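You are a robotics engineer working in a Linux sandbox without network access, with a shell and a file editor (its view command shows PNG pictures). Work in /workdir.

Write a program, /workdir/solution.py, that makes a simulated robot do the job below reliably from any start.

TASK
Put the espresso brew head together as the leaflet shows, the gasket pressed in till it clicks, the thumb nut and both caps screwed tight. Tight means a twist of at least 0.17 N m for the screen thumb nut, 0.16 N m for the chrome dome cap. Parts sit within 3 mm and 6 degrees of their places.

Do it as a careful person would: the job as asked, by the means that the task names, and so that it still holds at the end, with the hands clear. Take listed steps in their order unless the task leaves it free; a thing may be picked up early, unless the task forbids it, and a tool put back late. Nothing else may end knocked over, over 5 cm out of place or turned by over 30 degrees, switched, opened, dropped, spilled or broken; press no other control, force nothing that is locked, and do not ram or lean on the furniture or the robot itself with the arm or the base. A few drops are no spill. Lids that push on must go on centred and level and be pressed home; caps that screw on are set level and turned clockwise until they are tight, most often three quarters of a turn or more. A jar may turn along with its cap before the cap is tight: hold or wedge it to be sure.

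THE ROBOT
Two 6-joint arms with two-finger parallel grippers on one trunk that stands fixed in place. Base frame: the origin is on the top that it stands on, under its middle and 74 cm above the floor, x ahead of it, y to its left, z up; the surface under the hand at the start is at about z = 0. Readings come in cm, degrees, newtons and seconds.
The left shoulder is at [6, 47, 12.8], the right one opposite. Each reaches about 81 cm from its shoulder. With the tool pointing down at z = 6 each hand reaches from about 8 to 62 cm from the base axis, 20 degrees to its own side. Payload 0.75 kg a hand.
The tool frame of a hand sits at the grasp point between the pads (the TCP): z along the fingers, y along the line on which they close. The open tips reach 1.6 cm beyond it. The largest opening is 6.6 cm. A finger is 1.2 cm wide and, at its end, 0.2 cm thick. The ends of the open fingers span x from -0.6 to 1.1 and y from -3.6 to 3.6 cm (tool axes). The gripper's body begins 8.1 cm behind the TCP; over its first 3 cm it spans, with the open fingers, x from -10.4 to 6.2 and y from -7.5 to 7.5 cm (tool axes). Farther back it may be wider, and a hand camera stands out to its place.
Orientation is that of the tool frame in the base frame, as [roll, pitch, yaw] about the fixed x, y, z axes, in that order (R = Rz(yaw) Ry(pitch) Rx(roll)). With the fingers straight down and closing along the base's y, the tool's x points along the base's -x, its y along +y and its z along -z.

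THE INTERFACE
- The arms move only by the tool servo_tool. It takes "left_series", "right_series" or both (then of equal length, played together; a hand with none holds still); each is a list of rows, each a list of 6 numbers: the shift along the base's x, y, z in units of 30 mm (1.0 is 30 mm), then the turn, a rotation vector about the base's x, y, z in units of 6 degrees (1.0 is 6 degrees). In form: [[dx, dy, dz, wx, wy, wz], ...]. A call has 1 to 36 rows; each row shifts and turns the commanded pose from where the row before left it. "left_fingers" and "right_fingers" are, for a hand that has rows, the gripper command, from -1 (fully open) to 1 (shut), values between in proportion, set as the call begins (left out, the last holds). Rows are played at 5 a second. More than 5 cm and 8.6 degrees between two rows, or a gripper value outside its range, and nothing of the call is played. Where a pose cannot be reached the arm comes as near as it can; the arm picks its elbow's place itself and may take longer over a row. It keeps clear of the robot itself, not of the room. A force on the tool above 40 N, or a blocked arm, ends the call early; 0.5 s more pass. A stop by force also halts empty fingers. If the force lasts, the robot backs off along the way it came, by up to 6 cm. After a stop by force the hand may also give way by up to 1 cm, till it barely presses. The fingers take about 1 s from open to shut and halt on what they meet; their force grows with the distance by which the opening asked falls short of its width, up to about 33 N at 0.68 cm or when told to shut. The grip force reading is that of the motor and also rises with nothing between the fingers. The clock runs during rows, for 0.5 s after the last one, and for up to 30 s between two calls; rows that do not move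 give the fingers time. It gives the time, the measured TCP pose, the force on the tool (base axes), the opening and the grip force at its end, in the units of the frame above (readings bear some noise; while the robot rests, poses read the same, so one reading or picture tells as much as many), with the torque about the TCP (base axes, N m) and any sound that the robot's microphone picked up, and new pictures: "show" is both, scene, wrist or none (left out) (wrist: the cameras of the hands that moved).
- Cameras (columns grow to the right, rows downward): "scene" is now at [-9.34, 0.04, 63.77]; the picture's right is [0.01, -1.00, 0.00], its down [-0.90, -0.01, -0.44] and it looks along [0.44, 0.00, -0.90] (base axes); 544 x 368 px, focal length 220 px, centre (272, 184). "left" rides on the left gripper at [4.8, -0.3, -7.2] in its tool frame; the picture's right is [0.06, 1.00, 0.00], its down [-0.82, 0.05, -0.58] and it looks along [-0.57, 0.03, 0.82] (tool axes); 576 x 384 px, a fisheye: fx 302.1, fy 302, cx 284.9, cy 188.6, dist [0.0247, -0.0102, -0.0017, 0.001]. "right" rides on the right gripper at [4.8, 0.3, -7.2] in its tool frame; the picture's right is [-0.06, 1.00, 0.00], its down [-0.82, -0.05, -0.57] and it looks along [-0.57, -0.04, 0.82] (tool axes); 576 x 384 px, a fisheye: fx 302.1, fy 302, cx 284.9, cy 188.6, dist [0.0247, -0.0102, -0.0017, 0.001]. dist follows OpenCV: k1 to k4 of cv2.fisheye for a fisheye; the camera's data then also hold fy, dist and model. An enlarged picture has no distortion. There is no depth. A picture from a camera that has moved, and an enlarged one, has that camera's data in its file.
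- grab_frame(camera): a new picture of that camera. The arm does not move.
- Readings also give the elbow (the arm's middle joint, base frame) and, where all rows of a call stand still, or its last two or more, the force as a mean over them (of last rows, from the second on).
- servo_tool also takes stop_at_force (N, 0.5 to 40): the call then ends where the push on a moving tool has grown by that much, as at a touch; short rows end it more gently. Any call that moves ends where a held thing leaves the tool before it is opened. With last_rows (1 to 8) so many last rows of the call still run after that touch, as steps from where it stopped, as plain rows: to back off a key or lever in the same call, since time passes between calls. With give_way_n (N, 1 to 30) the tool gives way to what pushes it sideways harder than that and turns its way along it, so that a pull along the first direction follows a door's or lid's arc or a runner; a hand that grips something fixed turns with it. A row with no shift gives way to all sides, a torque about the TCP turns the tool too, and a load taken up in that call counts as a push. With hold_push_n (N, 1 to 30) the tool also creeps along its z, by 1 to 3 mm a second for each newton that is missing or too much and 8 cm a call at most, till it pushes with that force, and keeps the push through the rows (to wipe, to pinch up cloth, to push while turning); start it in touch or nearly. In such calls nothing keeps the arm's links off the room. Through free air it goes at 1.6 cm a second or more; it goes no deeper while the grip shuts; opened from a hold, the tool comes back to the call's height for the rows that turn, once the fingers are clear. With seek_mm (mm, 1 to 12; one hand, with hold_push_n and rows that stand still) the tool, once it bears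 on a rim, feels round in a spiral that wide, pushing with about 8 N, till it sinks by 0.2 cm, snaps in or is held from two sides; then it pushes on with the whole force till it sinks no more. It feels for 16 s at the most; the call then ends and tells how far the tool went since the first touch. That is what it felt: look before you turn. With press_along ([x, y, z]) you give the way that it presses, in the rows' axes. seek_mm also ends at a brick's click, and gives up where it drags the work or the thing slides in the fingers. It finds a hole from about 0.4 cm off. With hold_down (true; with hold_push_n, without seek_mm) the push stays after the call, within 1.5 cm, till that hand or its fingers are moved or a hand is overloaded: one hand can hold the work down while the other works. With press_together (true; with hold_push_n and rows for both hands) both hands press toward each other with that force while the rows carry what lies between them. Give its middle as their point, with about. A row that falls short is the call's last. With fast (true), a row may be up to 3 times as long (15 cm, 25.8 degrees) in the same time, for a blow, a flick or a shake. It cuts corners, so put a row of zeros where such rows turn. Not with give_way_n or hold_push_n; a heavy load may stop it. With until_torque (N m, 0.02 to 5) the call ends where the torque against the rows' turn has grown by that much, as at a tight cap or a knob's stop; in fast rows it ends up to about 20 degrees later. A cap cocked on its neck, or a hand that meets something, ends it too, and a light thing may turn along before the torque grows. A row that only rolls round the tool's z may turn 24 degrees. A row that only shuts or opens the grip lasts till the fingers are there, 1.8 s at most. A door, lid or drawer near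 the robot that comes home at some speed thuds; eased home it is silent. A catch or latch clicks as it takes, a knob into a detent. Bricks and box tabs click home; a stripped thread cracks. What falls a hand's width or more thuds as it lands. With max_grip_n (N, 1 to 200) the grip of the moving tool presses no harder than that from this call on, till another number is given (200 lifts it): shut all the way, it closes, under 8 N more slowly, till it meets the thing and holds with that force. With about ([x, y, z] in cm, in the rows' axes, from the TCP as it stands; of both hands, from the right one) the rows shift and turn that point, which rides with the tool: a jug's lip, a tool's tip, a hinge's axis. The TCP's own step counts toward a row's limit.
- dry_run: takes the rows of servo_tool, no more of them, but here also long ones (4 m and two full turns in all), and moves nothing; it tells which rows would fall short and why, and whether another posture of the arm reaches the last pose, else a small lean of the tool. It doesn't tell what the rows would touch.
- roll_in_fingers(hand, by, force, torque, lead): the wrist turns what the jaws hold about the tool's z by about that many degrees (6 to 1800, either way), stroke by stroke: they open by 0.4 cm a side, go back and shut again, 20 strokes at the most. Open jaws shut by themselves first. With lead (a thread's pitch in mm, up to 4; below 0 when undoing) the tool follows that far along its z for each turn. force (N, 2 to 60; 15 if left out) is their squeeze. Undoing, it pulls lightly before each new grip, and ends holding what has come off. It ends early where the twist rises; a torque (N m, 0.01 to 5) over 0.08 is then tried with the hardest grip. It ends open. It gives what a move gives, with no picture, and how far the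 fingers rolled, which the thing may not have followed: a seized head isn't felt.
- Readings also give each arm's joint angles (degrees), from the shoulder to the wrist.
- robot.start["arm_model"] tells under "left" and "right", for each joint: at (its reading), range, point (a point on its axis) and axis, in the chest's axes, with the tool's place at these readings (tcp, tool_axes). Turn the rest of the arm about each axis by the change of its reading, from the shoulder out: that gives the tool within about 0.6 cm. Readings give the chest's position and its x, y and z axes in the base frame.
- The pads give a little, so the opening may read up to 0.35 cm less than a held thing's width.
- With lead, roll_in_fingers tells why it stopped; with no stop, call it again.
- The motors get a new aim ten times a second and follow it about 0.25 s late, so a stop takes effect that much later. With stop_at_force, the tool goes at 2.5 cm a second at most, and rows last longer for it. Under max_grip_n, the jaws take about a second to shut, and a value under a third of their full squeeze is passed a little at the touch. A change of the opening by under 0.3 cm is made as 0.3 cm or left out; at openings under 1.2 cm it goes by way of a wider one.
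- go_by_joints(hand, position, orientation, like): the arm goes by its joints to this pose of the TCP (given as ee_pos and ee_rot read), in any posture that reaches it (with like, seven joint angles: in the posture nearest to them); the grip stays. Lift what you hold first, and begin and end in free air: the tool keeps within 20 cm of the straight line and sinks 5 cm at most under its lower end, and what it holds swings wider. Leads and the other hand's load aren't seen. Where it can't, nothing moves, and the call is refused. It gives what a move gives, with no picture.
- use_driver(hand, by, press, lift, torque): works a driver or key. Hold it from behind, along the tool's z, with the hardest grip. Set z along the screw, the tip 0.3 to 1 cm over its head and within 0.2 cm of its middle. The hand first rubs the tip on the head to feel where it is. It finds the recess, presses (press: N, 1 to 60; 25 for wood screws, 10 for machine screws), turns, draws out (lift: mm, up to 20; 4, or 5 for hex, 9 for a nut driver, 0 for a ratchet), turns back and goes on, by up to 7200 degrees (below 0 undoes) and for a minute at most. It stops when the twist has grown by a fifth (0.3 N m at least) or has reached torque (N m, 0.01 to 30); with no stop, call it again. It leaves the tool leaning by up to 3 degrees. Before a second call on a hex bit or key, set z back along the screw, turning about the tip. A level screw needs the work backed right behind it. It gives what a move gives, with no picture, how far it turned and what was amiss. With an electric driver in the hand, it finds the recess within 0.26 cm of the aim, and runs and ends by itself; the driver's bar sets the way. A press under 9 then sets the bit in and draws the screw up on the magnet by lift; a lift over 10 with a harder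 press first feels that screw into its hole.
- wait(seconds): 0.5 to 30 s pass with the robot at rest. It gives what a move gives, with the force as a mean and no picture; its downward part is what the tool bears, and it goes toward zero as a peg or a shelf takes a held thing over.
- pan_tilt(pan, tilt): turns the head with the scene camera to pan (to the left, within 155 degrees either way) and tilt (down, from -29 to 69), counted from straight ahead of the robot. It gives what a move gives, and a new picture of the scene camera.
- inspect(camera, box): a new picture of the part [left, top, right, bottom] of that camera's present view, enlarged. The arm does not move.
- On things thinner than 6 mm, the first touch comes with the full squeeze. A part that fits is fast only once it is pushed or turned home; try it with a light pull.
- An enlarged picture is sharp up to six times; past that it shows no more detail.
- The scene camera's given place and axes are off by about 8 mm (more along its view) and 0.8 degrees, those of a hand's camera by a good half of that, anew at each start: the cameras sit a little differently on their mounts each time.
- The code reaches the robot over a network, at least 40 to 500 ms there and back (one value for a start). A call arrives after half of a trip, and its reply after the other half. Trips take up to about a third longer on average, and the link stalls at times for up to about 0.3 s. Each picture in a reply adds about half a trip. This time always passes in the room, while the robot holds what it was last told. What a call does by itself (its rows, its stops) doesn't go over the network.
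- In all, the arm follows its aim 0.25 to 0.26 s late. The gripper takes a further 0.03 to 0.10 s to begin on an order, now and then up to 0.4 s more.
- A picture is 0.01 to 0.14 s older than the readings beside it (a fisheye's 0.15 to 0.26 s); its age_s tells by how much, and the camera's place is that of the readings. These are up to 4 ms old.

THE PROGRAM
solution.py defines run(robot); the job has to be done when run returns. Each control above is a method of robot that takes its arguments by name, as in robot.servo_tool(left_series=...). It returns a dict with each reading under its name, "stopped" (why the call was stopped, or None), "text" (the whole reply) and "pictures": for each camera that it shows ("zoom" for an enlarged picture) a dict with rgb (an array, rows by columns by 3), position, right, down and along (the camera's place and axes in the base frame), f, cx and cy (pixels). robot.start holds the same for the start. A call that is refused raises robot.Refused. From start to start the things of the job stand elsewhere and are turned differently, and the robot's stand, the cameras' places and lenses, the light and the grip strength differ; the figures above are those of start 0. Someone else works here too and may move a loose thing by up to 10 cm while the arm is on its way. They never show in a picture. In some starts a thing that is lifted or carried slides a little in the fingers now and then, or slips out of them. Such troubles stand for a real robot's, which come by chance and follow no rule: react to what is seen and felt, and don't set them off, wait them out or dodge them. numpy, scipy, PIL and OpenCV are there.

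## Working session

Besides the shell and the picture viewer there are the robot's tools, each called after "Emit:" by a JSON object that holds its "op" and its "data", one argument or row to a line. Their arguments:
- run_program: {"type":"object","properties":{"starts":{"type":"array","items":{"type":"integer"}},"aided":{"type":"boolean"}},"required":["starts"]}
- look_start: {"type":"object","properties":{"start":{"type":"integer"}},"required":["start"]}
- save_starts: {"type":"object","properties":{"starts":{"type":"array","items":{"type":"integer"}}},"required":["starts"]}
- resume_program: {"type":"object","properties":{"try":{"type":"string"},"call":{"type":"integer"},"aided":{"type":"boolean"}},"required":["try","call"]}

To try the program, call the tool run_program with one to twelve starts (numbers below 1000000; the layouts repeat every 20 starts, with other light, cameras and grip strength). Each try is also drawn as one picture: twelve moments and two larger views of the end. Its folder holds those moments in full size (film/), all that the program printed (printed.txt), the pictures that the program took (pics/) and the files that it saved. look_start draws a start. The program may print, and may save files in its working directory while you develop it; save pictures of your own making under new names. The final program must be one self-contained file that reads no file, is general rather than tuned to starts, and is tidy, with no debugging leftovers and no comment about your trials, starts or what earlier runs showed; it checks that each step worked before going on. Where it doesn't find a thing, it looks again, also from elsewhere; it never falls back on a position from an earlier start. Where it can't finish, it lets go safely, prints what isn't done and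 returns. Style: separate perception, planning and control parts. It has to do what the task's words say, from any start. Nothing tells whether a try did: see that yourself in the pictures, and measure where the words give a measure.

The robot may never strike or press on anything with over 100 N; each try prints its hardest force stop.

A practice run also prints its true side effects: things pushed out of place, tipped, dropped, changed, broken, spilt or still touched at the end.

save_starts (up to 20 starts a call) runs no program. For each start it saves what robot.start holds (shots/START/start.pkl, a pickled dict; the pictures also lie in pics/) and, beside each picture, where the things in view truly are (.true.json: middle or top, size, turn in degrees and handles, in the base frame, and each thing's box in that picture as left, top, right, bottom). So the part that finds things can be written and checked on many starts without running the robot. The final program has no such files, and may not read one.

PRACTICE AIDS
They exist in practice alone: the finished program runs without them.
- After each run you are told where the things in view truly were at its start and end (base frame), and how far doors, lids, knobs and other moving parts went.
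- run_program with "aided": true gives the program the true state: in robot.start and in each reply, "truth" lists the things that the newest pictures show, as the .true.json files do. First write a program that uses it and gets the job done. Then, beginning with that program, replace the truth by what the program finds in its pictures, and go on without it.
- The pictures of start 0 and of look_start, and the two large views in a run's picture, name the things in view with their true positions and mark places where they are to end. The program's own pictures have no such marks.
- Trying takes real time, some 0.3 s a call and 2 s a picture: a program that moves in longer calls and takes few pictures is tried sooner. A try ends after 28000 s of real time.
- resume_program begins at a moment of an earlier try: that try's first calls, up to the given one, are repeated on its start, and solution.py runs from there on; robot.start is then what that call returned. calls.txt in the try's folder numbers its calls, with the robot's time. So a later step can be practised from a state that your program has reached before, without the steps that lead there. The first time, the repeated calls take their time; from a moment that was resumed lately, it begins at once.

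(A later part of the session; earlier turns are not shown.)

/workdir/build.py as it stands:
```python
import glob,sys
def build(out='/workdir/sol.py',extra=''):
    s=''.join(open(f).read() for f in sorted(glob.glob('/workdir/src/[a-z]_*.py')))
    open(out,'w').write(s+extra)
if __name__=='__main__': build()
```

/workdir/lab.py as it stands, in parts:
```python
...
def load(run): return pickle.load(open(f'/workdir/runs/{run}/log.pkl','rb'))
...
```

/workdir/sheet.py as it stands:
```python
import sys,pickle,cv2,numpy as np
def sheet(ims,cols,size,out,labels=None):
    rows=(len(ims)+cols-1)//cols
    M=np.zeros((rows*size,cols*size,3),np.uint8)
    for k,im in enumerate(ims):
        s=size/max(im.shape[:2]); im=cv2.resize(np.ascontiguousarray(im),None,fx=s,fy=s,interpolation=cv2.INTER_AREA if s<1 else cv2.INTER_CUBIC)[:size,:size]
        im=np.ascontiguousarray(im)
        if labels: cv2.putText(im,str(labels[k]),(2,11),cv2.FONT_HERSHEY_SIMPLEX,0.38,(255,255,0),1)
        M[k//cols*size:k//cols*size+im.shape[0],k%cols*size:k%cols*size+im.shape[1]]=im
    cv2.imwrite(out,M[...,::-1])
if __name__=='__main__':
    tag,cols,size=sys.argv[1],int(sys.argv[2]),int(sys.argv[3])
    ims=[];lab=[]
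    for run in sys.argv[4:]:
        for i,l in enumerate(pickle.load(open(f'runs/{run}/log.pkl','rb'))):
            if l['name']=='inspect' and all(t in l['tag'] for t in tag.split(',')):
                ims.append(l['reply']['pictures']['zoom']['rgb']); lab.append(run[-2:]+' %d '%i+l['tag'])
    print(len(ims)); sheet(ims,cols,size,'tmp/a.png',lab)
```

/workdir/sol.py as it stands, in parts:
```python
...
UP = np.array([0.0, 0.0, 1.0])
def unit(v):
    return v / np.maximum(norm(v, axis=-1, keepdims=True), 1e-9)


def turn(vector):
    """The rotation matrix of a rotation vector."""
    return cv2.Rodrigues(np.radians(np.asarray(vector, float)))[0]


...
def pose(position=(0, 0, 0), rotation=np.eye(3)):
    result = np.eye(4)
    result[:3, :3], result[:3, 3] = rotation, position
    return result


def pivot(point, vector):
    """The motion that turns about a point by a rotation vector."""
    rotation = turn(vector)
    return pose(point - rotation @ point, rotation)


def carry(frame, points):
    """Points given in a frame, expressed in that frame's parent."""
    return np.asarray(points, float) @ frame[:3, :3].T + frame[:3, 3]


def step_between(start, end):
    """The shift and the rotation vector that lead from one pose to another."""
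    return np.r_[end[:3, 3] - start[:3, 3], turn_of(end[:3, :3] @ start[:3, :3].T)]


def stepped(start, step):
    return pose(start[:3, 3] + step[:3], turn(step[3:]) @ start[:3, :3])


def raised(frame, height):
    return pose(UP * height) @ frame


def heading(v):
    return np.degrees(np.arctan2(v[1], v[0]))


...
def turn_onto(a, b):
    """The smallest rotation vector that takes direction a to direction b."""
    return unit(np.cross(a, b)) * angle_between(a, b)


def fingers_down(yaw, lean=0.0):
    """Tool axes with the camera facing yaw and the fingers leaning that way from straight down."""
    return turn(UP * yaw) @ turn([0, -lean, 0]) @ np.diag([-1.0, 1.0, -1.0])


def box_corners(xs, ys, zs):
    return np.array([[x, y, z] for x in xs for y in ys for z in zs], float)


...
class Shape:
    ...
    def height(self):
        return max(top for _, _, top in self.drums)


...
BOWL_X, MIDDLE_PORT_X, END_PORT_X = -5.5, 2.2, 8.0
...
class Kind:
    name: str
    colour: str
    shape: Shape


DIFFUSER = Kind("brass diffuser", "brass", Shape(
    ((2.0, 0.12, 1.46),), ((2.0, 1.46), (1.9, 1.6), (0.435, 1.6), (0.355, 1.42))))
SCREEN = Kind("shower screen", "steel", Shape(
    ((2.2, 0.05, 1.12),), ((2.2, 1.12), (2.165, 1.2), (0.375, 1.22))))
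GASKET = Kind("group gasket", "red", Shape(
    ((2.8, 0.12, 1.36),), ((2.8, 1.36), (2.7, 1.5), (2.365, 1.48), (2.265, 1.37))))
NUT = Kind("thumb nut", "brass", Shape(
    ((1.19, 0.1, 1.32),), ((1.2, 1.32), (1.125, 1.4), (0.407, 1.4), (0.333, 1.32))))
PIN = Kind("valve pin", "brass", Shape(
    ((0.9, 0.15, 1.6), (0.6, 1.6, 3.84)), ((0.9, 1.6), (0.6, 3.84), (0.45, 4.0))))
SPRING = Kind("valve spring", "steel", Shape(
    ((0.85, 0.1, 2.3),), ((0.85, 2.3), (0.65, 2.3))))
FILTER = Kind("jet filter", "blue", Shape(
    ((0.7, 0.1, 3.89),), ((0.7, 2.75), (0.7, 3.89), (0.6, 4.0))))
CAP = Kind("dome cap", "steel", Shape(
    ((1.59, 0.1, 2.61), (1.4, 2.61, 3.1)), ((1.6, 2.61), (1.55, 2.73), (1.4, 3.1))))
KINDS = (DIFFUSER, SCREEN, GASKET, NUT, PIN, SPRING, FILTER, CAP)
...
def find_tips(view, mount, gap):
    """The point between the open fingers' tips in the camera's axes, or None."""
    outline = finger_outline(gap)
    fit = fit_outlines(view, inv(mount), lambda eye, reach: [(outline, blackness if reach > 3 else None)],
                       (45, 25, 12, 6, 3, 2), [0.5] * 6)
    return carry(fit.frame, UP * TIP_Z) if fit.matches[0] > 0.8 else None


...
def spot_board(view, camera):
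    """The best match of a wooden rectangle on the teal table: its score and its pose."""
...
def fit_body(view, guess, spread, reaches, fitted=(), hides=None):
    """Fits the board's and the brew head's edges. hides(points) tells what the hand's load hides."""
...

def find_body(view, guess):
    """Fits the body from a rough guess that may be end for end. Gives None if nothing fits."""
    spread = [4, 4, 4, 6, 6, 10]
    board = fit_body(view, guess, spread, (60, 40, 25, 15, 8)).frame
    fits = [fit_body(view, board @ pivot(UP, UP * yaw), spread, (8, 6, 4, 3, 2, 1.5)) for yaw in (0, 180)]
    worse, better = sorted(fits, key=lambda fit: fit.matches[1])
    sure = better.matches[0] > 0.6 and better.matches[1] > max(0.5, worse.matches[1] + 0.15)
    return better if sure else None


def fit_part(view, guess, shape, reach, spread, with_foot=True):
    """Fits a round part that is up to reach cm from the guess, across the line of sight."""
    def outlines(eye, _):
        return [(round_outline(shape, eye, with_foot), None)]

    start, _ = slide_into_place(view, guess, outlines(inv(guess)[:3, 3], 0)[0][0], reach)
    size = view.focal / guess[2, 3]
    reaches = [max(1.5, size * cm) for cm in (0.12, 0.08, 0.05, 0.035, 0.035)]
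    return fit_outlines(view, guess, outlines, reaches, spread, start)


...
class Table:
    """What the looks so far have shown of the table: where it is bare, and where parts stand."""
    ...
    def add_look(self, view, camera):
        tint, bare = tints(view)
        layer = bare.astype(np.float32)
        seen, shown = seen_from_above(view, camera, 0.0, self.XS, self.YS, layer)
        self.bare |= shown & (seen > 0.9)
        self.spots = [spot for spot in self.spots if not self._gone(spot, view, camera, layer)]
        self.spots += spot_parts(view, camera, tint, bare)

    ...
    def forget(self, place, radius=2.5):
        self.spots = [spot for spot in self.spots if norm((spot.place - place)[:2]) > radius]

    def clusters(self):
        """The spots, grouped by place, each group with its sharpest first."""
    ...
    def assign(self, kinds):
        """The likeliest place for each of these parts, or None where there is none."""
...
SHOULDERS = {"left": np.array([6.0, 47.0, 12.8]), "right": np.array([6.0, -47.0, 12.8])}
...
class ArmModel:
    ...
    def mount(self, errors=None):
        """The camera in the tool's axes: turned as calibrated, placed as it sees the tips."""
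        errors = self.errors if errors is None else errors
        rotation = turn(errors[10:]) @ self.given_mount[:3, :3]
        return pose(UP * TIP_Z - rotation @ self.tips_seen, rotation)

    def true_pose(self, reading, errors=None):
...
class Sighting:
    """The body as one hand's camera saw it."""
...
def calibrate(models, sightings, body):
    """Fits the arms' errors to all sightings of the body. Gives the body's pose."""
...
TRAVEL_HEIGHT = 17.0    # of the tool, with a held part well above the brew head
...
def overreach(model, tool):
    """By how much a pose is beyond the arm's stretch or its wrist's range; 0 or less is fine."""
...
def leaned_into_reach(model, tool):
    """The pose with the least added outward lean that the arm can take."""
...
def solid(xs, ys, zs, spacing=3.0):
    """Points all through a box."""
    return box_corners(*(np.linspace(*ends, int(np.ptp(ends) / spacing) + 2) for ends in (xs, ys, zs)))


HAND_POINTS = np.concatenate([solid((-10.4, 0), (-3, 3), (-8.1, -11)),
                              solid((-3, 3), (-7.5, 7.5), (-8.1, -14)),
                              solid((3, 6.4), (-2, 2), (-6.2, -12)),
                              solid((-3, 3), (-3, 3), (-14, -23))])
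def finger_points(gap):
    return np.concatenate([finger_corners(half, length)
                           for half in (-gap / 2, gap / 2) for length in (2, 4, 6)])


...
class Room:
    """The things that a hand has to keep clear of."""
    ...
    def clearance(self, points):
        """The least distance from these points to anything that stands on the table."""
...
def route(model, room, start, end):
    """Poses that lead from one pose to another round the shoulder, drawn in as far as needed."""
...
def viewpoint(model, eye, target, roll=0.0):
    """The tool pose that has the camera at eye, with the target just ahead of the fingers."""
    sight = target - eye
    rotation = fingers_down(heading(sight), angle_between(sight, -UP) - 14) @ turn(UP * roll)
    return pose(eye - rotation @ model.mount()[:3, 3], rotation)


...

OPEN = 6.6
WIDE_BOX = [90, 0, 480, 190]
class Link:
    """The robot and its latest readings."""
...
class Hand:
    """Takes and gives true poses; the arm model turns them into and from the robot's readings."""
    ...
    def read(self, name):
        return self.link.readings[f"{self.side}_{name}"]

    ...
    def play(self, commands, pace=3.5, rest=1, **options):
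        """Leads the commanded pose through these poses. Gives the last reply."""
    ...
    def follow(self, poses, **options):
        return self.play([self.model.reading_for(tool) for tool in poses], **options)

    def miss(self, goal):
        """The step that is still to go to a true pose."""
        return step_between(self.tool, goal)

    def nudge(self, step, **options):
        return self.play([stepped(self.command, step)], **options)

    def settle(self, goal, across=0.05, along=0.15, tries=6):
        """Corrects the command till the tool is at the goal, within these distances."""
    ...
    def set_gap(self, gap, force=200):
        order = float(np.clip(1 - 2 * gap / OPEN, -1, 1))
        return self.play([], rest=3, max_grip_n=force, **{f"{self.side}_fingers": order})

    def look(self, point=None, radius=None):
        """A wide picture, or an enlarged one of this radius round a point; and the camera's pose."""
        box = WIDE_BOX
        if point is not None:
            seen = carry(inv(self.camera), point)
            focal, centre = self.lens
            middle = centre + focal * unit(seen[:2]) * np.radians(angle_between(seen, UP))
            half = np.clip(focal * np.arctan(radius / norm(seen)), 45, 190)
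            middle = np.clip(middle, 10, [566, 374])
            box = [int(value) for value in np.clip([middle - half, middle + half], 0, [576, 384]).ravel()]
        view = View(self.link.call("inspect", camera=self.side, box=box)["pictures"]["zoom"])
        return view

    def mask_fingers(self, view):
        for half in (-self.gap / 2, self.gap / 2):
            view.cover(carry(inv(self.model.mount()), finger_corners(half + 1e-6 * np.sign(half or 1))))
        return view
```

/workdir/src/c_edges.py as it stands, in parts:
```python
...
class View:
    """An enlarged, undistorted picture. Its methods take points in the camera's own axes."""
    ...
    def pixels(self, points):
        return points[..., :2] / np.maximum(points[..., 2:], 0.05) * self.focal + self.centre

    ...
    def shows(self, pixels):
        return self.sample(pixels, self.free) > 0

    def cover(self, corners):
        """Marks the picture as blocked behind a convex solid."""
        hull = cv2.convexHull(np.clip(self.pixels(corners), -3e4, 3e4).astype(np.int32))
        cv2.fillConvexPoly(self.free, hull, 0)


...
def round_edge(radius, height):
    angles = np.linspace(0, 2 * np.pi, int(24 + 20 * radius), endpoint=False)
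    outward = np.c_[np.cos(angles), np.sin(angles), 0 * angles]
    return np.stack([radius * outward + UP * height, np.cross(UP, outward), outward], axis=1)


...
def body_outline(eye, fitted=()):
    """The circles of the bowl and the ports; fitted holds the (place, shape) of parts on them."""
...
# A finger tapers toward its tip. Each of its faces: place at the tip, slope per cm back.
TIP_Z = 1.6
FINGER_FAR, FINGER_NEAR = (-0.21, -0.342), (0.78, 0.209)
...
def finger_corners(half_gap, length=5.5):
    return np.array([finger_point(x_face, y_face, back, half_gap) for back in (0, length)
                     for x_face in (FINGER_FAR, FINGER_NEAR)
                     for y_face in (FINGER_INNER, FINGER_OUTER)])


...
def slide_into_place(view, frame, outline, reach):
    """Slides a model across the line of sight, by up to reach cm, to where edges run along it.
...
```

```bash
cd /workdir && python3 - <<'EOF'
s=open('src/g_control.py').read()
a=s.index("        view = View(self.link.call(\"inspect\"")
s=s[:a]+'''        view = View(self.link.call("inspect", camera=self.side, box=box)["pictures"]["zoom"])
        return self.without_fingers(view) if masked else view

    def without_fingers(self, view):
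        for half in (-self.gap / 2, self.gap / 2):
            view.cover(carry(inv(self.model.mount()), finger_corners(half)), margin=0.06)
        return view
'''
s=s.replace('''def look(self, point=None, radius=None):
        """A wide picture, or an enlarged one of this radius round a point; and the camera's pose."""''','''def look(self, point=None, radius=None, masked=True):
        """A wide picture, or an enlarged one of this radius round a point."""''')
open('src/g_control.py','w').write(s)
s=open('src/c_edges.py').read()
s=s.replace('''    def cover(self, corners):
        """Marks the picture as blocked behind a convex solid."""
''','''    def cover(self, corners, margin=0.0):
        """Marks the picture as blocked behind a convex solid, grown by a margin."""
        corners = (corners[:, None] + box_corners(*[(-margin, margin)] * 3)).reshape(-1, 3)
''')
open('src/c_edges.py','w').write(s)
s=open('src/b_things.py').read()
s=s.replace("    shape: Shape\n\n\nDIFF","    shape: Shape\n    width: float    # where it is gripped\n    depth: float    # of the fingertips under its top\n    force: float    # of the grip, N\n\n\nDIFF")
for old,new in (("(0.355, 1.42))))","(0.355, 1.42))), 4.0, 1.0, 15)"),("(0.375, 1.22))))","(0.375, 1.22))), 4.4, 0.7, 10)"),("(2.265, 1.37))))","(2.265, 1.37))), 5.6, 0.6, 4)"),("(0.333, 1.32))))","(0.333, 1.32))), 2.4, 0.9, 20)"),("(0.45, 4.0))))","(0.45, 4.0))), 1.2, 1.2, 15)"),("(0.65, 2.3))))","(0.65, 2.3))), 1.7, 1.0, 8)"),("(0.6, 4.0))))","(0.6, 4.0))), 1.4, 1.0, 12)"),("(1.4, 3.1))))","(1.4, 3.1))), 3.2, 1.8, 20)")):
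    assert old in s; s=s.replace(old,new)
s=s.replace("        return max(top for _, _, top in self.drums)","        return max([top for _, _, top in self.drums] + [z for _, z in self.rims])")
open('src/b_things.py','w').write(s)
EOF
cat > src/h_job.py <<'EOF'


# ======================================================================================
# The job
# ======================================================================================

SURVEY = (((30, 38, 34), -90), ((20, 20, 33), -150), ((32, 17, 31), -90), ((40, 24, 32), -30))
BODY_VIEWS = ((5, 0, 33, 0), (14, 12, 30, 35), (14, -12, 34, -35), (21, 0, 38, 0))
PARK = (26, 46, 28)


class Trouble(Exception):
    """A step did not work out."""


def for_side(side, position, yaw=0.0):
    """A fingers-down pose that is given for the left hand."""
    sign = np.sign(SHOULDERS[side][1])
    return pose(np.multiply(position, [1, sign, 1]), fingers_down(yaw * sign))


class Workshop:
    def __init__(self, robot):
        self.link = Link(robot)
        self.hands = [Hand(self.link, side) for side in SHOULDERS]
        self.table = Table()
        self.body = None
        self.sightings = []
        self.loose = [DIFFUSER, SCREEN, GASKET, NUT, PIN, SPRING, FILTER, CAP, CAP]
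        self.fitted = []

    def room(self, apart_from=None):
        parts = [(group[0].place, group[0].kind.shape) for group in self.table.clusters()
                 if apart_from is None or norm((group[0].place - apart_from)[:2]) > 2.5]
        return Room(self.table, self.body, parts)

    def travel(self, hand, goal):
        """Goes up to the travelling height, round to above the goal, and down to it."""
        here = hand.model.true_pose(hand.command)
        up, over = (leaned_into_reach(hand.model, raised(tool, max(0, TRAVEL_HEIGHT - tool[2, 3])))
                    for tool in (here, goal))
        hand.follow([up] + route(hand.model, self.room(), up, over) + [goal], rest=2)

    def park(self, hand):
        self.travel(hand, for_side(hand.side, PARK))

    def survey(self):
        for hand in self.hands:
            x, y, _ = hand.tool[:3, 3]
            hand.follow([pose((min(x, 33), y, 31), fingers_down(0))], rest=0)
            self.park(hand)
        looks = []
        for hand in self.hands:
            own = []
            for position, yaw in SURVEY:
                self.travel(hand, for_side(hand.side, position, yaw))
                own.append((hand.look(masked=False), hand.reading))
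            tips = [find_tips(view, hand.model.given_mount, hand.gap) for view, _ in own]
            tips = [point for point in tips if point is not None]
            if not tips:
                raise Trouble("the fingers could not be seen")
            hand.model.tips_seen = np.median(tips, axis=0)
            own = [(hand.without_fingers(view), reading) for view, reading in own]
            self.study_body(hand, own)
            looks += [(hand.model, *look) for look in own]
            self.park(hand)
        for model, view, reading in looks:
            self.table.add_look(view, model.camera(reading))

    def study_body(self, hand, looks):
        model = hand.model
        rough = self.body
        if rough is None:
            _, rough = max((spot_board(view, model.camera(reading)) for view, reading in looks),
                           key=lambda found: found[0])
        middle = carry(rough, UP * 2.5)
        back = unit((SHOULDERS[hand.side] - middle) * [1, 1, 0])
        missed = []
        for behind, aside, height, roll in BODY_VIEWS:
            for extra in range(0, 30, 2):
                eye = middle * [1, 1, 0] + (behind + extra) * back + aside * np.cross(UP, back) + height * UP
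                eye[0] = max(eye[0], 16)
                goal = viewpoint(model, eye, middle, roll)
                if overreach(model, goal) < -1:
                    break
            self.travel(hand, goal)
            view = hand.look(middle, 19 if not self.seen_by(hand) else 16)
            if not self.sight_body(hand, view, hand.reading):
                missed.append((view, hand.reading))
            if self.body is not None:
                middle = carry(self.body, UP * 2.5)
        if not self.seen_by(hand):
            raise Trouble("the brew head could not be found")
        for view, reading in missed + looks:
            self.sight_body(hand, view, reading)

    def seen_by(self, hand):
        return sum(sighting.model is hand.model for sighting in self.sightings)

    def sight_body(self, hand, view, reading):
        camera = hand.model.camera(reading)
        fit = None
        if self.seen_by(hand):
            guess = inv(camera) @ self.body
            if guess[2, 3] < 5 or not view.shows(view.pixels(carry(guess, box_corners((-8, 8), (0,), (6,))))).all():
                return False
            fit = refind_body(view, guess)
        if fit is None:
            score, rough = spot_board(view, camera)
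            fit = find_body(view, inv(camera) @ rough) if score > 0.15 else None
        if fit is None:
            return False
        self.sightings.append(Sighting(hand.model, reading, fit))
        self.body = calibrate([each.model for each in self.hands], self.sightings,
                              camera @ fit.frame if self.body is None else self.body)
        return True
EOF
python3 - <<'EOF'
s=open('/workdir/src/d_find.py').read()
a=s.index('def find_body'); b=s.index('def fit_part')
s=s[:a]+'''def refind_body(view, guess):
    """Fits the body from a guess that is a few cm off at most. Gives None if it does not fit."""
    spread = [2, 2, 2, 3, 3, 3]
    board = fit_body(view, guess, spread, (30, 15, 8)).frame
    slid, _ = slide_into_place(view, board, body_outline(inv(board)[:3, 3]), 1.5)
    fit = max((fit_body(view, start, spread, (6, 6, 4, 3, 2, 1.5, 1.5)) for start in (board, slid)),
              key=lambda each: sum(each.matches))
    return fit if fit.matches[0] > 0.6 and fit.matches[1] > 0.65 else None


def find_body(view, guess):
    """Fits the body from a rough guess that may be end for end."""
    board = fit_body(view, guess, [4, 4, 4, 6, 6, 10], (60, 40, 25, 15)).frame
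    return refind_body(view, board) or refind_body(view, board @ pivot(UP, UP * 180))


'''+s[b:]
open('/workdir/src/d_find.py','w').write(s)
EOF
cat > devrun.py <<'EOF'
"""dev helpers used from solution.py during practice"""
import pickle,time,sys,traceback,numpy as np
np.set_printoptions(precision=2,suppress=True,linewidth=200)
class Logged:
    def __init__(s,robot): s._r=robot; s.start=robot.start; s.Refused=robot.Refused; s.log=[]; s.state=robot.start; s.tag=''; s.truth={}
    def __getattr__(s,name):
        f=getattr(s._r,name)
        def call(**k):
            r=f(**k)
            if 'left_ee_pos' in r: s.state=r
            s.log.append(dict(name=name,tag=s.tag,args=k,reply=r,state={a:b for a,b in s.state.items() if a!='pictures'}))
            return r
        return call
    def save(s): pickle.dump(s.log,open('log.pkl','wb'))
def checkpoint(shop,name):
    r=shop.link.robot; shop.link.robot=None
    pickle.dump(shop,open(f'ck_{name}.pkl','wb')); shop.link.robot=r
    print('CHECKPOINT',name,'after call',getattr(r,'base',0)+len(r.log) if 0 else len(r.log))
def restore(robot,path):
    shop=pickle.load(open(path,'rb')); shop.link.robot=robot
    if 'left_ee_pos' in robot.start: shop.link.readings=robot.start
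    return shop
def brief(h,tag=''):
    l=h.link.readings; s=h.side
    print('  %-10s t%.0f'%(tag,l['time_s']),'tool',h.tool[:3,3],'lag',(h.command-h.reading)[:3,3],'F',np.array(l.get(s+'_mean force',l[s+'_contact_force'])),'T',np.array(l[s+'_torque']),'gap',l[s+'_finger_gap'],l[s+'_gripper_force'],l['stopped'] or '',*[f'{k}: {v}' for k,v in l.items() if 'sound' in k or 'heard' in k])
EOF
cat > solution.py <<'EOF'
import sys; sys.path.insert(0,'/workdir')
from sol import *
from devrun import *
def run(robot):
    r=Logged(robot)
    try:
        w=Workshop(r); w.survey(); checkpoint(w,'survey')
        print(len(w.sightings),[(s.model.side[0],np.round(s.fit.matches,2).tolist()) for s in w.sightings])
        E=np.array([step_between(np.eye(4),inv(s.fit.frame)@inv(s.model.camera(s.reading))@w.body) for s in w.sightings]); print('rms',E.std(0))
        print('body',w.body[:2,3],heading(w.body[:3,0]))
        print([(k.name,p[:2].round(1).tolist() if p is not None else None) for k,p in zip(w.loose,w.table.assign(w.loose))])
    finally: r.save()
EOF
python3 build.py
```

```text
(no output)
```

Emit:
{"op": "run_program", "data": {
  "starts": [11],
  "aided": true
}}

```text
start 11: the program ran to its end; ended at 89 s after 38 calls; force stops 0; side effects: none; picture: runs/011_start11/film.png
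truly, at the start (base frame, cm): brew head body middle [27.8, -0.7, 4.1], turned -2.0 degrees; brass diffuser middle [5.8, 21.6, 0.8], turned 27.0 degrees; shower screen middle [33.6, 32.6, 0.6], turned 30.0 degrees; brass valve pin middle [3.8, -14.7, 2.0], turned 13.0 degrees; valve spring middle [33.5, -44.2, 1.2], turned 122.0 degrees; blue jet filter middle [37.4, -13.9, 2.0], turned 141.0 degrees; group gasket middle [27.3, 12.7, 0.8], turned -135.0 degrees; screen thumb nut middle [11.5, 4.5, 0.7], turned 24.0 degrees; chrome dome cap middle [13.4, -21.5, 1.7], turned 108.0 degrees; chrome dome cap middle [32.9, -29.3, 1.7], turned -153.0 degrees; leaflet middle [57.5, -5.9, 13.3], turned -93.0 degrees
truly, at the end (base frame, cm): brew head body middle [27.8, -0.7, 4.1], turned -2.0 degrees; brass diffuser middle [5.8, 21.6, 0.8], turned 27.0 degrees; shower screen middle [33.6, 32.6, 0.6], turned 30.0 degrees; brass valve pin middle [3.8, -14.7, 2.0], turned 13.0 degrees; valve spring middle [33.5, -44.2, 1.2], turned 122.0 degrees; blue jet filter middle [37.4, -13.9, 2.0], turned 141.0 degrees; group gasket middle [27.3, 12.7, 0.8], turned -135.0 degrees; screen thumb nut middle [11.5, 4.5, 0.7], turned 24.0 degrees; chrome dome cap middle [13.4, -21.5, 1.7], turned 108.0 degrees; chrome dome cap middle [32.9, -29.3, 1.7], turned -153.0 degrees
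CHECKPOINT survey after call 38
12 [('l', [0.94, 0.8]), ('l', [0.9, 0.84]), ('l', [0.98, 0.8]), ('l', [0.99, 0.84]), ('l', [0.91, 0.83]), ('l', [0.91, 0.88]), ('r', [0.98, 0.81]), ('r', [0.88, 0.85]), ('r', [0.91, 0.85]), ('r', [0.91, 0.85]), ('r', [0.8, 0.81]), ('r', [0.68, 0.85])]
rms [0.06 0.09 0.1  1.15 0.18 0.43]
body [28.21 -0.68] -2.3227026916616986
[('brass diffuser', [5.9, 21.3]), ('shower screen', [33.9, 32.8]), ('group gasket', [27.7, 13.0]), ('thumb nut', [11.9, 4.5]), ('valve pin', [4.0, -14.6]), ('valve spring', [33.9, -44.2]), ('jet filter', [37.7, -13.8]), ('dome cap', [33.4, -29.3]), ('dome cap', [13.9, -21.5])]
```

```bash
cd /workdir && cat >> src/f_plan.py <<'EOF'


PAD = np.array([0.25, 0.0, TIP_Z])      # the middle of the fingertips, in tool axes


def gripping(kind, place, yaw, lean=0.0):
    """The tool pose that grips a part which stands at this place."""
    rotation = fingers_down(yaw, lean)
    return pose(place + UP * (kind.shape.height - kind.depth) - rotation @ PAD, rotation)


def opening_for(kind):
    return min(OPEN, kind.width + 1.6)


def plan_grip(model, room, kind, place, leans):
    """The cheapest way for an arm to grip a part, as (cost, yaw, lean); None if it has none."""
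    bearing = heading(place - SHOULDERS[model.side])
    options = []
    for lean in leans:
        for twist in range(-150, 151, 15):
            tool = gripping(kind, place, bearing + twist, lean)
            above = [tool, raised(tool, kind.depth + 2)]
            if max(overreach(model, each) for each in above) > 0:
                continue
            fingers = room.clearance(carry(tool, finger_points(opening_for(kind))))
            hand = room.clearance(np.concatenate([carry(each, HAND_POINTS) for each in above]))
            if min(fingers, hand) > 0:
                cost = abs(twist) / 90 + lean / 5 + 3 * max(0, 1.5 - fingers) + max(0, 3 - hand)
                options.append((cost, bearing + twist, lean))
    return min(options, default=None)
EOF
sed -i 's/^OPEN = 6.6$//' src/g_control.py; sed -i 's/^TIP_Z = 1.6/OPEN, TIP_Z = 6.6, 1.6/' src/c_edges.py
cat >> src/h_job.py <<'EOF'

    def see_part(self, hand, kind, place, reach):
        """Where a part near this place stands, from a close look; None if it is not there."""
        view = hand.look(place + UP * kind.shape.height / 2, kind.shape.radius + kind.shape.height / 4 + reach + 0.4)
        camera = hand.camera
        fit = fit_part(view, inv(camera) @ pose(place), kind.shape, reach, [1, 1, 0.2, 0.4, 0.4, 0.01])
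        print("   see", kind.name, np.round(fit.matches, 2), (camera @ fit.frame)[:3, 3] - place)
        return (camera @ fit.frame)[:3, 3] if fit.matches[0] > 0.3 else None

    def see_held(self, hand, kind, held, spread, reach=0.6):
        """The pose in the tool's axes of a part that was last known at held."""
        middle = carry(hand.tool @ held, UP * kind.shape.height / 2)
        view = hand.look(middle, kind.shape.radius + kind.shape.height / 3 + reach + 0.2)
        mount = hand.model.mount()
        fit = fit_part(view, inv(mount) @ held, kind.shape, reach, spread)
        now = mount @ fit.frame
        print("   held", kind.name, np.round(fit.matches, 2), "top", carry(now, UP * kind.shape.height), "axis", np.degrees(now[:2, 2]))
        return now

    def take(self, hand, kind, place, yaw, lean):
        height = kind.depth + 2
        self.travel(hand, raised(gripping(kind, place, yaw, lean), height))
        hand.set_gap(opening_for(kind))
        place = self.see_part(hand, kind, place, 1.2)
        grip = gripping(kind, place, yaw, lean)
        hand.settle(raised(grip, kind.depth + 0.5), 0.15, 0.3)
        place = self.see_part(hand, kind, place, 0.4)
        grip = gripping(kind, place, yaw, lean)
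        hand.settle(grip, 0.1, 0.1)
        place = self.see_part(hand, kind, place, 0.4)
        print("   miss", hand.miss(gripping(kind, place, yaw, lean)))
        hand.set_gap(0, kind.force)
        held = inv(hand.tool) @ pose(place, turn(UP * yaw))
        print("   gap", hand.gap, hand.read("gripper_force"), "expected top", carry(held, UP * kind.shape.height))
        held = self.see_held(hand, kind, held, [0.3, 0.3, 0.15, 3, 3, 0.01])
        hand.nudge(np.r_[UP * 6, 0, 0, 0], pace=2, rest=2)
        return self.see_held(hand, kind, held, [0.3, 0.3, 0.15, 3, 3, 0.01])

    def see_body(self, hand, kind=None, held=None):
        """The body's pose as this hand's camera sees it from where it is now."""
        view, camera = hand.look(), hand.camera
        if kind is not None:
            frame = inv(hand.model.mount()) @ held
            view.cover(carry(frame, np.concatenate([round_edge(kind.shape.radius, z)[::4, 0] for z in (0, kind.shape.height)])), 0.1)
        fit = fit_body(view, inv(camera) @ self.body, [0.4, 0.4, 0.4, 0.7, 0.7, 0.7], (20, 12, 6, 6, 4, 3, 2, 1.5), self.fitted)
        print("   body", np.round(fit.matches, 2), fit.counts, step_between(np.eye(4), inv(self.body) @ camera @ fit.frame), "sd", np.sqrt(np.diag(inv(fit.information))))
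        return camera @ fit.frame
EOF
cat > solution.py <<'EOF'
import sys; sys.path.insert(0,'/workdir')
from sol import *
from devrun import *
def run(robot):
    r=Logged(robot)
    try:
        w=restore(r,'/workdir/runs/011_start11/ck_survey.pkl'); h=w.hands[0]
        P=w.table.assign(w.loose); kind=DIFFUSER; p=P[0]
        c,yaw,lean=plan_grip(h.model,w.room(p),kind,p,[0]); print(c,yaw,lean)
        held=w.take(h,kind,p,yaw,lean); w.table.forget(p)
        def goal(body,z):
            t=carry(body,[BOWL_X,0,z]); yaw=heading(t-SHOULDERS['left'])
            R=turn(turn_onto(UP,body[:3,2]))@turn(UP*yaw)
            return pose(t,R)@inv(held)
        w.travel(h,goal(w.body,11)); brief(h,'over')
        held=w.see_held(h,kind,held,[0.3,0.3,0.15,3,3,.01]); b=w.see_body(h,kind,held)
        for z in (9.5,8.5):
            h.settle(goal(b,z)); brief(h,'z%.1f'%z); print(h.miss(goal(b,z))); b=w.see_body(h,kind,held); print(h.miss(goal(b,z)))
        h.settle(goal(b,8.5)); w.held=held; w.b=b; checkpoint(w,'hover')
        for k in range(10):
            h.nudge(np.r_[0,0,-0.5,0,0,0],rest=2); brief(h,'down'); print('     part',carry(inv(b)@h.tool@held,[0,0,0]))
        held=w.see_held(h,kind,held,[0.3,0.3,0.15,3,3,.01]); b=w.see_body(h,kind,held); print('     part',carry(inv(b)@h.tool@held,[0,0,0]))
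    finally: r.save()
EOF
python3 build.py
```

```text
(no output)
```

Emit:
{"op": "resume_program", "data": {
  "try": "011_start11",
  "call": 38,
  "aided": true
}}

```text
start 11: the program ran to its end; ended at 128 s after 33 calls; force stops 0; side effects: brew body is still touched; brew diffuser is still touched; picture: runs/012_start11/film.png
truly, at the start (base frame, cm): brew head body middle [27.8, -0.7, 4.1], turned -2.0 degrees; brass diffuser middle [5.8, 21.6, 0.8], turned 27.0 degrees; shower screen middle [33.6, 32.6, 0.6], turned 30.0 degrees; brass valve pin middle [3.8, -14.7, 2.0], turned 13.0 degrees; valve spring middle [33.5, -44.2, 1.2], turned 122.0 degrees; blue jet filter middle [37.4, -13.9, 2.0], turned 141.0 degrees; group gasket middle [27.3, 12.7, 0.8], turned -135.0 degrees; screen thumb nut middle [11.5, 4.5, 0.7], turned 24.0 degrees; chrome dome cap middle [13.4, -21.5, 1.7], turned 108.0 degrees; chrome dome cap middle [32.9, -29.3, 1.7], turned -153.0 degrees; leaflet middle [57.5, -5.9, 13.3], turned -93.0 degrees
truly, at the end (base frame, cm): brew head body middle [27.8, -0.7, 4.1], turned -2.0 degrees; brass diffuser middle [22.3, -0.5, 6.0], turned 15.0 degrees; shower screen middle [33.6, 32.6, 0.6], turned 30.0 degrees; brass valve pin middle [3.8, -14.7, 2.0], turned 13.0 degrees; valve spring middle [33.5, -44.2, 1.2], turned 122.0 degrees; blue jet filter middle [37.4, -13.9, 2.0], turned 141.0 degrees; group gasket middle [27.3, 12.7, 0.8], turned -135.0 degrees; screen thumb nut middle [11.5, 4.5, 0.7], turned 24.0 degrees; chrome dome cap middle [13.4, -21.5, 1.7], turned 108.0 degrees; chrome dome cap middle [32.9, -29.3, 1.7], turned -153.0 degrees; leaflet middle [57.5, -5.9, 13.3], turned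 -93.0 degrees
02  0.03  0.18  0.02  0.06] sd [0.01 0.01 0.01 0.1  0.08 0.04]
  z9.5       t114 tool [22.68 -0.7  11.7 ] lag [-0.17 -0.17 -0.45] F [ 0.  -1.2  0.1] T [ 0.06  0.1  -0.02] gap 3.97 12.7 
[ 0.01 -0.01 -0.07  0.39 -0.68 -0.15]
   body [0.87 0.86] [np.int64(87), np.int64(340)] [-0.1   0.01  0.03  0.14 -0.02  0.06] sd [0.01 0.01 0.01 0.09 0.08 0.05]
[-0.01  0.02 -0.07  0.35 -0.72 -0.16]
  z8.5       t116 tool [22.66 -0.64 10.69] lag [-0.16 -0.2  -0.4 ] F [-1.1 -0.5  0.3] T [0.08 0.07 0.  ] gap 3.97 13.1 
[ 0.01 -0.04 -0.06  0.04 -0.08 -0.16]
   body [0.89 0.86] [np.int64(82), np.int64(260)] [-0.09 -0.    0.02  0.15 -0.05 -0.  ] sd [0.01 0.01 0.02 0.1  0.08 0.05]
[ 0.02 -0.04 -0.08  0.06 -0.11 -0.15]
CHECKPOINT hover after call 21
  down       t117 tool [22.59 -0.67 10.22] lag [-0.09 -0.16 -0.43] F [ 0.2  -0.73  0.24] T [0.08 0.07 0.01] gap 3.97 13.0 
     part [-5.59 -0.    8.11]
  down       t118 tool [22.58 -0.66  9.62] lag [-0.08 -0.17 -0.33] F [ 0.46 -0.55  0.38] T [ 0.08  0.03 -0.02] gap 3.97 13.4 
     part [-5.6   0.01  7.51]
  down       t119 tool [22.59 -0.64  9.18] lag [-0.09 -0.19 -0.39] F [ 0.19 -0.66  0.05] T [0.1  0.07 0.01] gap 3.97 13.3 
     part [-5.6   0.03  7.07]
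  down       t121 tool [22.61 -0.62  8.69] lag [-0.12 -0.2  -0.4 ] F [ 1.14 -1.43  0.32] T [0.02 0.04 0.  ] gap 3.97 13.3 
     part [-5.56  0.05  6.58]
  down       t122 tool [22.59 -0.62  8.11] lag [-0.1  -0.2  -0.32] F [ 0.12 -0.55  0.39] T [0.07 0.02 0.02] gap 3.97 13.1 
     part [-5.59  0.05  6.01]
  down       t123 tool [22.58 -0.61  7.66] lag [-0.09 -0.2  -0.36] F [ 0.26 -0.34  0.11] T [ 0.1   0.02 -0.04] gap 3.97 12.7 
     part [-5.6   0.05  5.55]
  down       t124 tool [22.6  -0.58  7.25] lag [-0.11 -0.23 -0.45] F [ 1.   -1.56  4.58] T [ 0.03  0.16 -0.02] gap 3.97 13.2 
     part [-5.58  0.08  5.14]
  down       t125 tool [22.61 -0.66  7.13] lag [-0.12 -0.15 -0.83] F [ 0.28  0.06 11.91] T [ 0.12  0.1  -0.02] gap 3.97 12.9 
     part [-5.56 -0.01  5.02]
  down       t127 tool [22.63 -0.74  7.04] lag [-0.14 -0.07 -1.24] F [-0.16  1.03 11.57] T [0.13 0.11 0.01] gap 3.97 12.9 
     part [-5.53 -0.1   4.93]
  down       t128 tool [22.63 -0.79  6.78] lag [-0.14 -0.01 -1.48] F [-0.46  0.84 15.03] T [0.16 0.21 0.  ] gap 3.97 12.4 
     part [-5.53 -0.17  4.67]
   held brass diffuser [0.45] top [0.06 0.01 0.28] axis [-0.21  0.48]
   body [0.96 0.85] [np.int64(67), np.int64(215)] [-0.15 -0.04  0.07 -0.05 -0.1  -0.09] sd [0.01 0.01 0.01 0.07 0.07 0.07]
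     part [-5.41 -0.27  4.84]
```

```bash
cd /workdir && head -14 runs/012_start11/printed.txt | cut -c1-200; tail -3 runs/012_start11/calls.txt | cut -c1-200; python3 sheet.py '' 4 400 012_start11
```

```text
0.3333333333333333 -60.223508716556864 0
   see brass diffuser [0.76] [0.04 0.05 0.06]
   see brass diffuser [0.83] [-0.01 -0.03  0.06]
   see brass diffuser [0.82] [-0.01 -0.04 -0.03]
   miss [-0.   -0.06  0.02  0.06 -0.16  0.18]
   gap 3.97 13.0 expected top [ 0.18 -0.07  0.5 ]
   held brass diffuser [0.77] top [0.2  0.   0.51] axis [0.26 0.8 ]
   held brass diffuser [0.9] top [0.2 0.  0.5] axis [0.28 0.47]
  over       t112 tool [22.85 -0.47 13.37] lag [-0.08 -0.18 -0.27] F [ 0.24 -0.95 -0.14] T [ 0.1   0.01 -0.01] gap 3.97 12.4 
   held brass diffuser [0.89] top [0.2 0.  0.5] axis [0.32 0.42]
   body [0.88 0.83] [np.int64(97), np.int64(410)] [-0.09 -0.02  0.03  0.18  0.02  0.06] sd [0.01 0.01 0.01 0.1  0.08 0.04]
  z9.5       t114 tool [22.68 -0.7  11.7 ] lag [-0.17 -0.17 -0.45] F [ 0.  -1.2  0.1] T [ 0.06  0.1  -0.02] gap 3.97 12.7 
[ 0.01 -0.01 -0.07  0.39 -0.68 -0.15]
   body [0.87 0.86] [np.int64(87), np.int64(340)] [-0.1   0.01  0.03  0.14 -0.02  0.06] sd [0.01 0.01 0.01 0.09 0.08 0.05]
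69 127.9 s servo_tool
70 128.0 s inspect
71 128.2 s inspect
11
```

View /workdir/tmp/a.png

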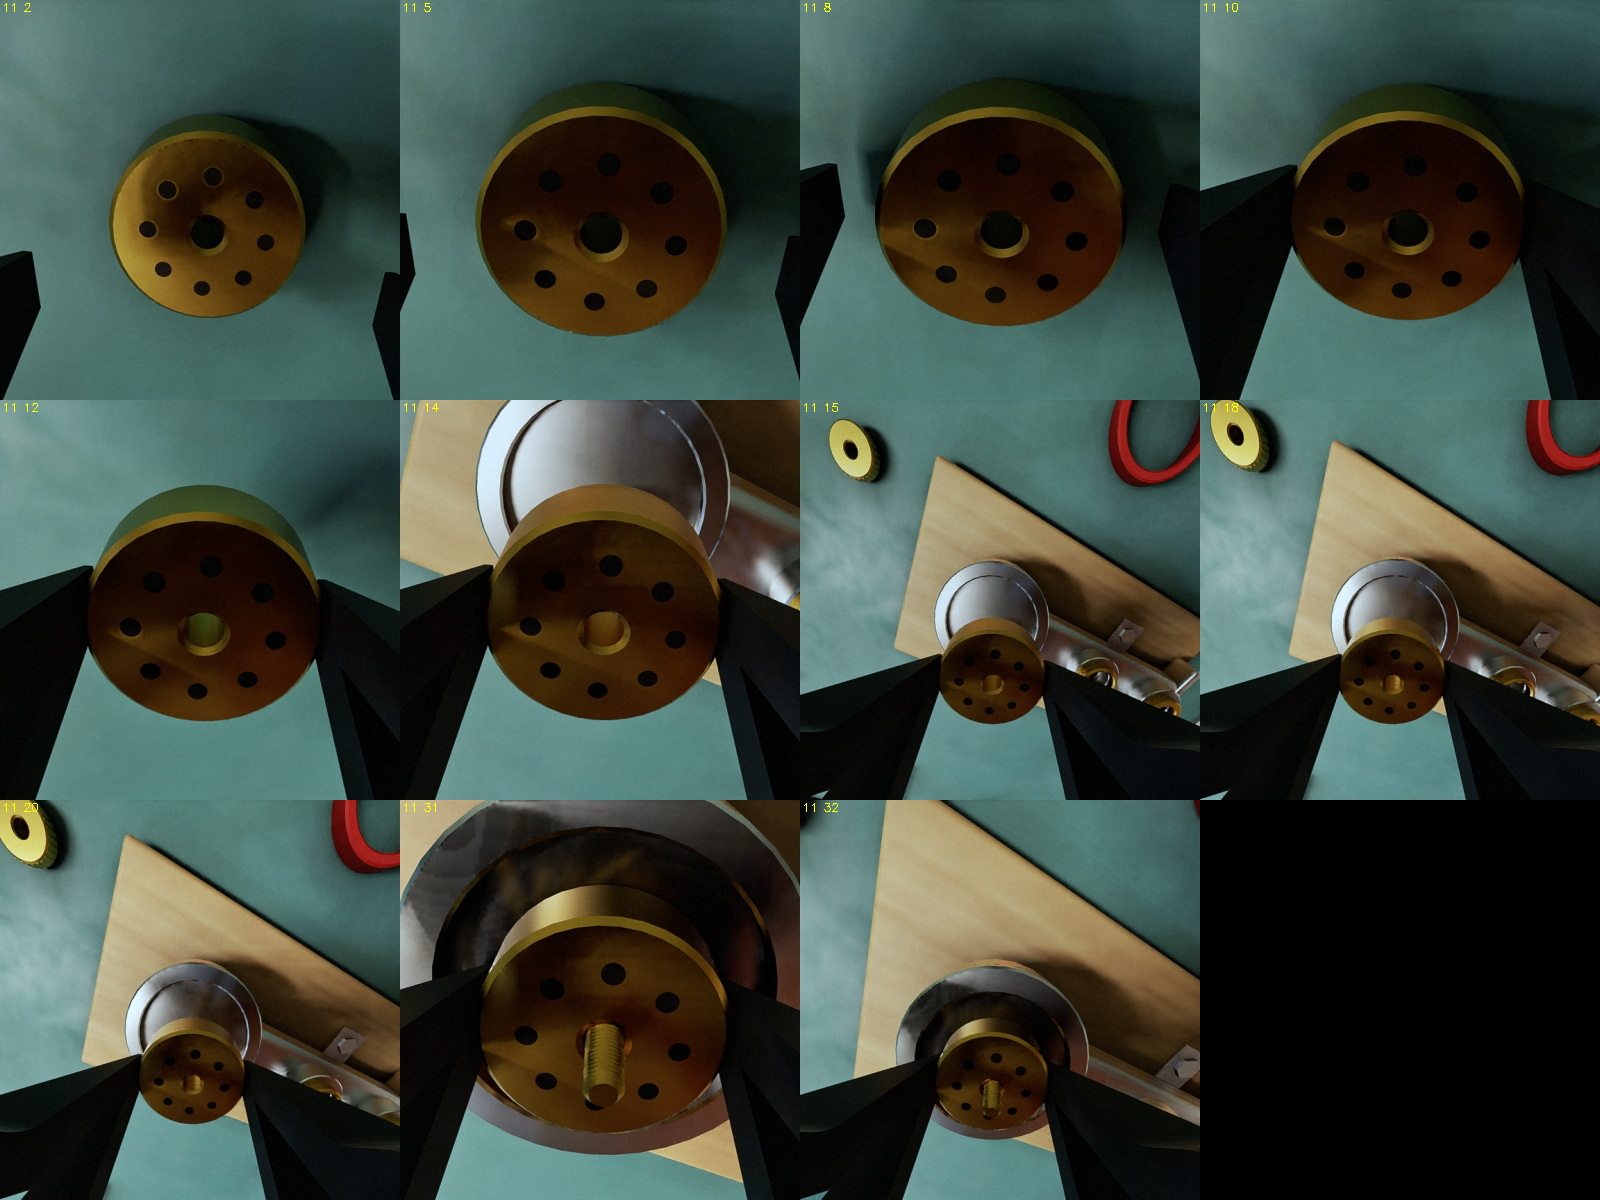

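```bash
cd /workdir && cat > exp.py <<'EOF'
from sol import *
from devrun import *
def tr(r,name):
    for l in r.log[::-1]:
        for t in l['reply'].get('truth',[]):
            if name in t['name']: return {k:t[k] for k in('centre','yaw','tilt','foot_top_z')}
def fetch(w,h,kind,lean=0):
    P=w.table.assign(w.loose); i=w.loose.index(kind); p=P[i]
    c,yaw,lean=plan_grip(h.model,w.room(p),kind,p,[lean])
    held=w.take(h,kind,p,yaw,lean); w.table.forget(p); w.loose.pop(i); return held
def goal(h,body,x,z,held,twist=0,off=(0,0)):
    t=carry(body,[x,0,z])+[*off,0]; yaw=heading(t-SHOULDERS[h.side])+twist
    return pose(t,turn(turn_onto(UP,body[:3,2]))@turn(UP*yaw))@inv(held)
def hover(w,h,kind,held,x,z,twist=0):
    w.travel(h,goal(h,w.body,x,z+2.5,held,twist))
    held=w.see_held(h,kind,held,[0.3,0.3,0.15,3,3,.01]); b=w.see_body(h,kind,held)
    h.settle(goal(h,b,x,z+0.6,held,twist)); return held,b
def part(h,b,held): return carry(inv(b)@h.tool@held,[0,0,0])
def down(h,b,held,x,zend,step=0.4,fmax=6,twist=0,n=14,show=True):
    f0=h.read('contact_force')[2]
    for k in range(n):
        m=h.miss(goal(h,b,x,0,held,twist))
        h.nudge(np.r_[0.6*m[:2],-step,0,0,0],rest=3); F=np.array(h.read('mean force'))
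        if show: print('   part',part(h,b,held),'lag %.2f'%(h.command-h.reading)[2,3],'F',F,h.gap,[x for x in h.link.readings['text'].split('\n') if 'sound' in x or 'click' in x])
        if F[2]-f0>fmax or part(h,b,held)[2]<zend: break
def release(w,h,kind,extra=0.7,up=5):
    h.play([stepped(h.reading,np.r_[0,0,-0.3,0,0,0])@np.eye(4)*[[0,0,0,0],[0,0,0,0],[0,0,0,1],[0,0,0,0]]+h.command*[[1,1,1,1],[1,1,1,1],[1,1,1,0],[1,1,1,1]]])
    h.set_gap(min(OPEN,kind.width+extra)); h.nudge(np.r_[UP*up,0,0,0],pace=1.5,rest=2); h.look()
EOF
cat > solution.py <<'EOF'
import sys; sys.path.insert(0,'/workdir')
from exp import *
def run(robot):
    r=Logged(robot)
    try:
        w=restore(r,'/workdir/runs/012_start11/ck_hover.pkl'); h=w.hands[0]; w.loose.pop(0)
        down(h,w.b,w.held,BOWL_X,5.45,show=False); release(w,h,DIFFUSER); print(tr(r,'diffuser'))
        w.fitted.append((np.array([BOWL_X,0,5.2]),DIFFUSER.shape))
        held=fetch(w,h,SCREEN); held,b=hover(w,h,SCREEN,held,BOWL_X,8.1)
        down(h,b,held,BOWL_X,5.0); release(w,h,SCREEN); print(tr(r,'shower'))
        w.fitted.append((np.array([BOWL_X,0,5.8]),SCREEN.shape)); checkpoint(w,'screen')
        held=fetch(w,h,GASKET); held,b=hover(w,h,GASKET,held,BOWL_X,7.2)
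        down(h,b,held,BOWL_X,4.8,0.3,4); release(w,h,GASKET); print(tr(r,'gasket')); w.b=b; checkpoint(w,'gasket')
        h.look(carry(b,[BOWL_X,0,6.5]),4.5)
    finally: r.save()
EOF
```

```text
(no output)
```

Emit:
{"op": "resume_program", "data": {
  "try": "012_start11",
  "call": 59,
  "aided": true
}}

```text
start 11: the program crashed; ended at 180 s after 45 calls; force stops 0; side effects: none; picture: runs/013_start11/film.png
truly, at the start (base frame, cm): brew head body middle [27.8, -0.7, 4.1], turned -2.0 degrees; brass diffuser middle [5.8, 21.6, 0.8], turned 27.0 degrees; shower screen middle [33.6, 32.6, 0.6], turned 30.0 degrees; brass valve pin middle [3.8, -14.7, 2.0], turned 13.0 degrees; valve spring middle [33.5, -44.2, 1.2], turned 122.0 degrees; blue jet filter middle [37.4, -13.9, 2.0], turned 141.0 degrees; group gasket middle [27.3, 12.7, 0.8], turned -135.0 degrees; screen thumb nut middle [11.5, 4.5, 0.7], turned 24.0 degrees; chrome dome cap middle [13.4, -21.5, 1.7], turned 108.0 degrees; chrome dome cap middle [32.9, -29.3, 1.7], turned -153.0 degrees; leaflet middle [57.5, -5.9, 13.3], turned -93.0 degrees
truly, at the end (base frame, cm): brew head body middle [27.8, -0.7, 4.1], turned -2.0 degrees; brass diffuser middle [22.3, -0.4, 6.0], turned 16.0 degrees; shower screen middle [22.3, -0.4, 6.4], turned -14.0 degrees; brass valve pin middle [3.8, -14.7, 2.0], turned 13.0 degrees; valve spring middle [33.5, -44.2, 1.2], turned 122.0 degrees; blue jet filter middle [37.4, -13.9, 2.0], turned 141.0 degrees; group gasket middle [34.4, 14.5, 0.8], turned -126.0 degrees; screen thumb nut middle [11.5, 4.5, 0.7], turned 24.0 degrees; chrome dome cap middle [13.4, -21.5, 1.7], turned 108.0 degrees; chrome dome cap middle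 [32.9, -29.3, 1.7], turned -153.0 degrees; leaflet middle [57.5, -5.9, 13.3], turned -93.0 degrees
{'centre': [22.3, -0.4, 6.0], 'yaw': 16.0, 'tilt': 0, 'foot_top_z': [5.2, 6.8]}
   see shower screen [0.67] [-0.27 -0.03 -0.02]
   see shower screen [0.61] [ 0.03 -0.05 -0.09]
   see shower screen [0.78] [ 0.   -0.04  0.04]
   miss [ 0.05  0.01  0.02  0.41 -0.1   0.05]
   gap 4.39 9.2 expected top [0.17 0.04 0.74]
   held shower screen [0.78] top [ 0.18 -0.    0.77] axis [-0.14 -0.94]
   held shower screen [0.8] top [0.18 0.   0.77] axis [ 0.16 -0.46]
   held shower screen [0.78] top [0.19 0.   0.75] axis [-0.   -0.13]
   body [0.87 0.83] [np.int64(91), np.int64(359)] [-0.09 -0.    0.04  0.17 -0.    0.05] sd [0.01 0.01 0.01 0.1  0.08 0.04]
   part [-5.47 -0.09  8.42] lag -0.52 F [ 0.19 -0.69  1.42] 4.39 []
   part [-5.54  0.04  7.94] lag -0.43 F [ 0.4  -0.96  1.25] 4.39 []
   part [-5.51  0.01  7.6 ] lag -0.49 F [ 0.02 -0.52  1.76] 4.39 []
   part [-5.48 -0.03  7.24] lag -0.53 F [-0.08 -0.66  1.12] 4.39 []
   part [-5.53  0.01  6.92] lag -0.61 F [-0.27  0.01  2.63] 4.39 []
   part [-5.53 -0.02  6.53] lag -0.62 F [ 0.11 -0.12  1.99] 4.39 []
   part [-5.54  0.03  6.05] lag -0.54 F [ 0.27 -0.05  1.42] 4.39 []
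   part [-5.52 -0.01  5.73] lag -0.62 F [-0.15  0.43  5.64] 4.37 []
   part [-5.51 -0.08  5.64] lag -0.93 F [-0.6   1.31  7.84] 4.39 []
{'centre': [22.3, -0.4, 6.4], 'yaw': -14.0, 'tilt': 0, 'foot_top_z': [5.8, 7.0]}
CHECKPOINT screen after call 42
   see group gasket [0.03] [0.44 0.68 0.02]
Traceback (most recent call last):
  File "solution.py", line 12, in run
    held=fetch(w,h,GASKET); held,b=hover(w,h,GASKET,held,BOWL_X,7.2)
  File "/workdir/exp.py", line 10, in fetch
    held=w.take(h,kind,p,yaw,lean); w.table.forget(p); w.loose.pop(i); return held
  File "/workdir/sol.py", line 1127, in take
    grip = gripping(kind, place, yaw, lean)
  File "/workdir/sol.py", line 849, in gripping
    return pose(place + UP * (kind.shape.height - kind.depth) - rotation @ PAD, rotation)
                ~~~~~~^~~~~~~~~~~~~~~~~~~~~~~~~~~~~~~~~~~~~~~
TypeError: unsupported operand type(s) for +: 'NoneType' and 'float'
```

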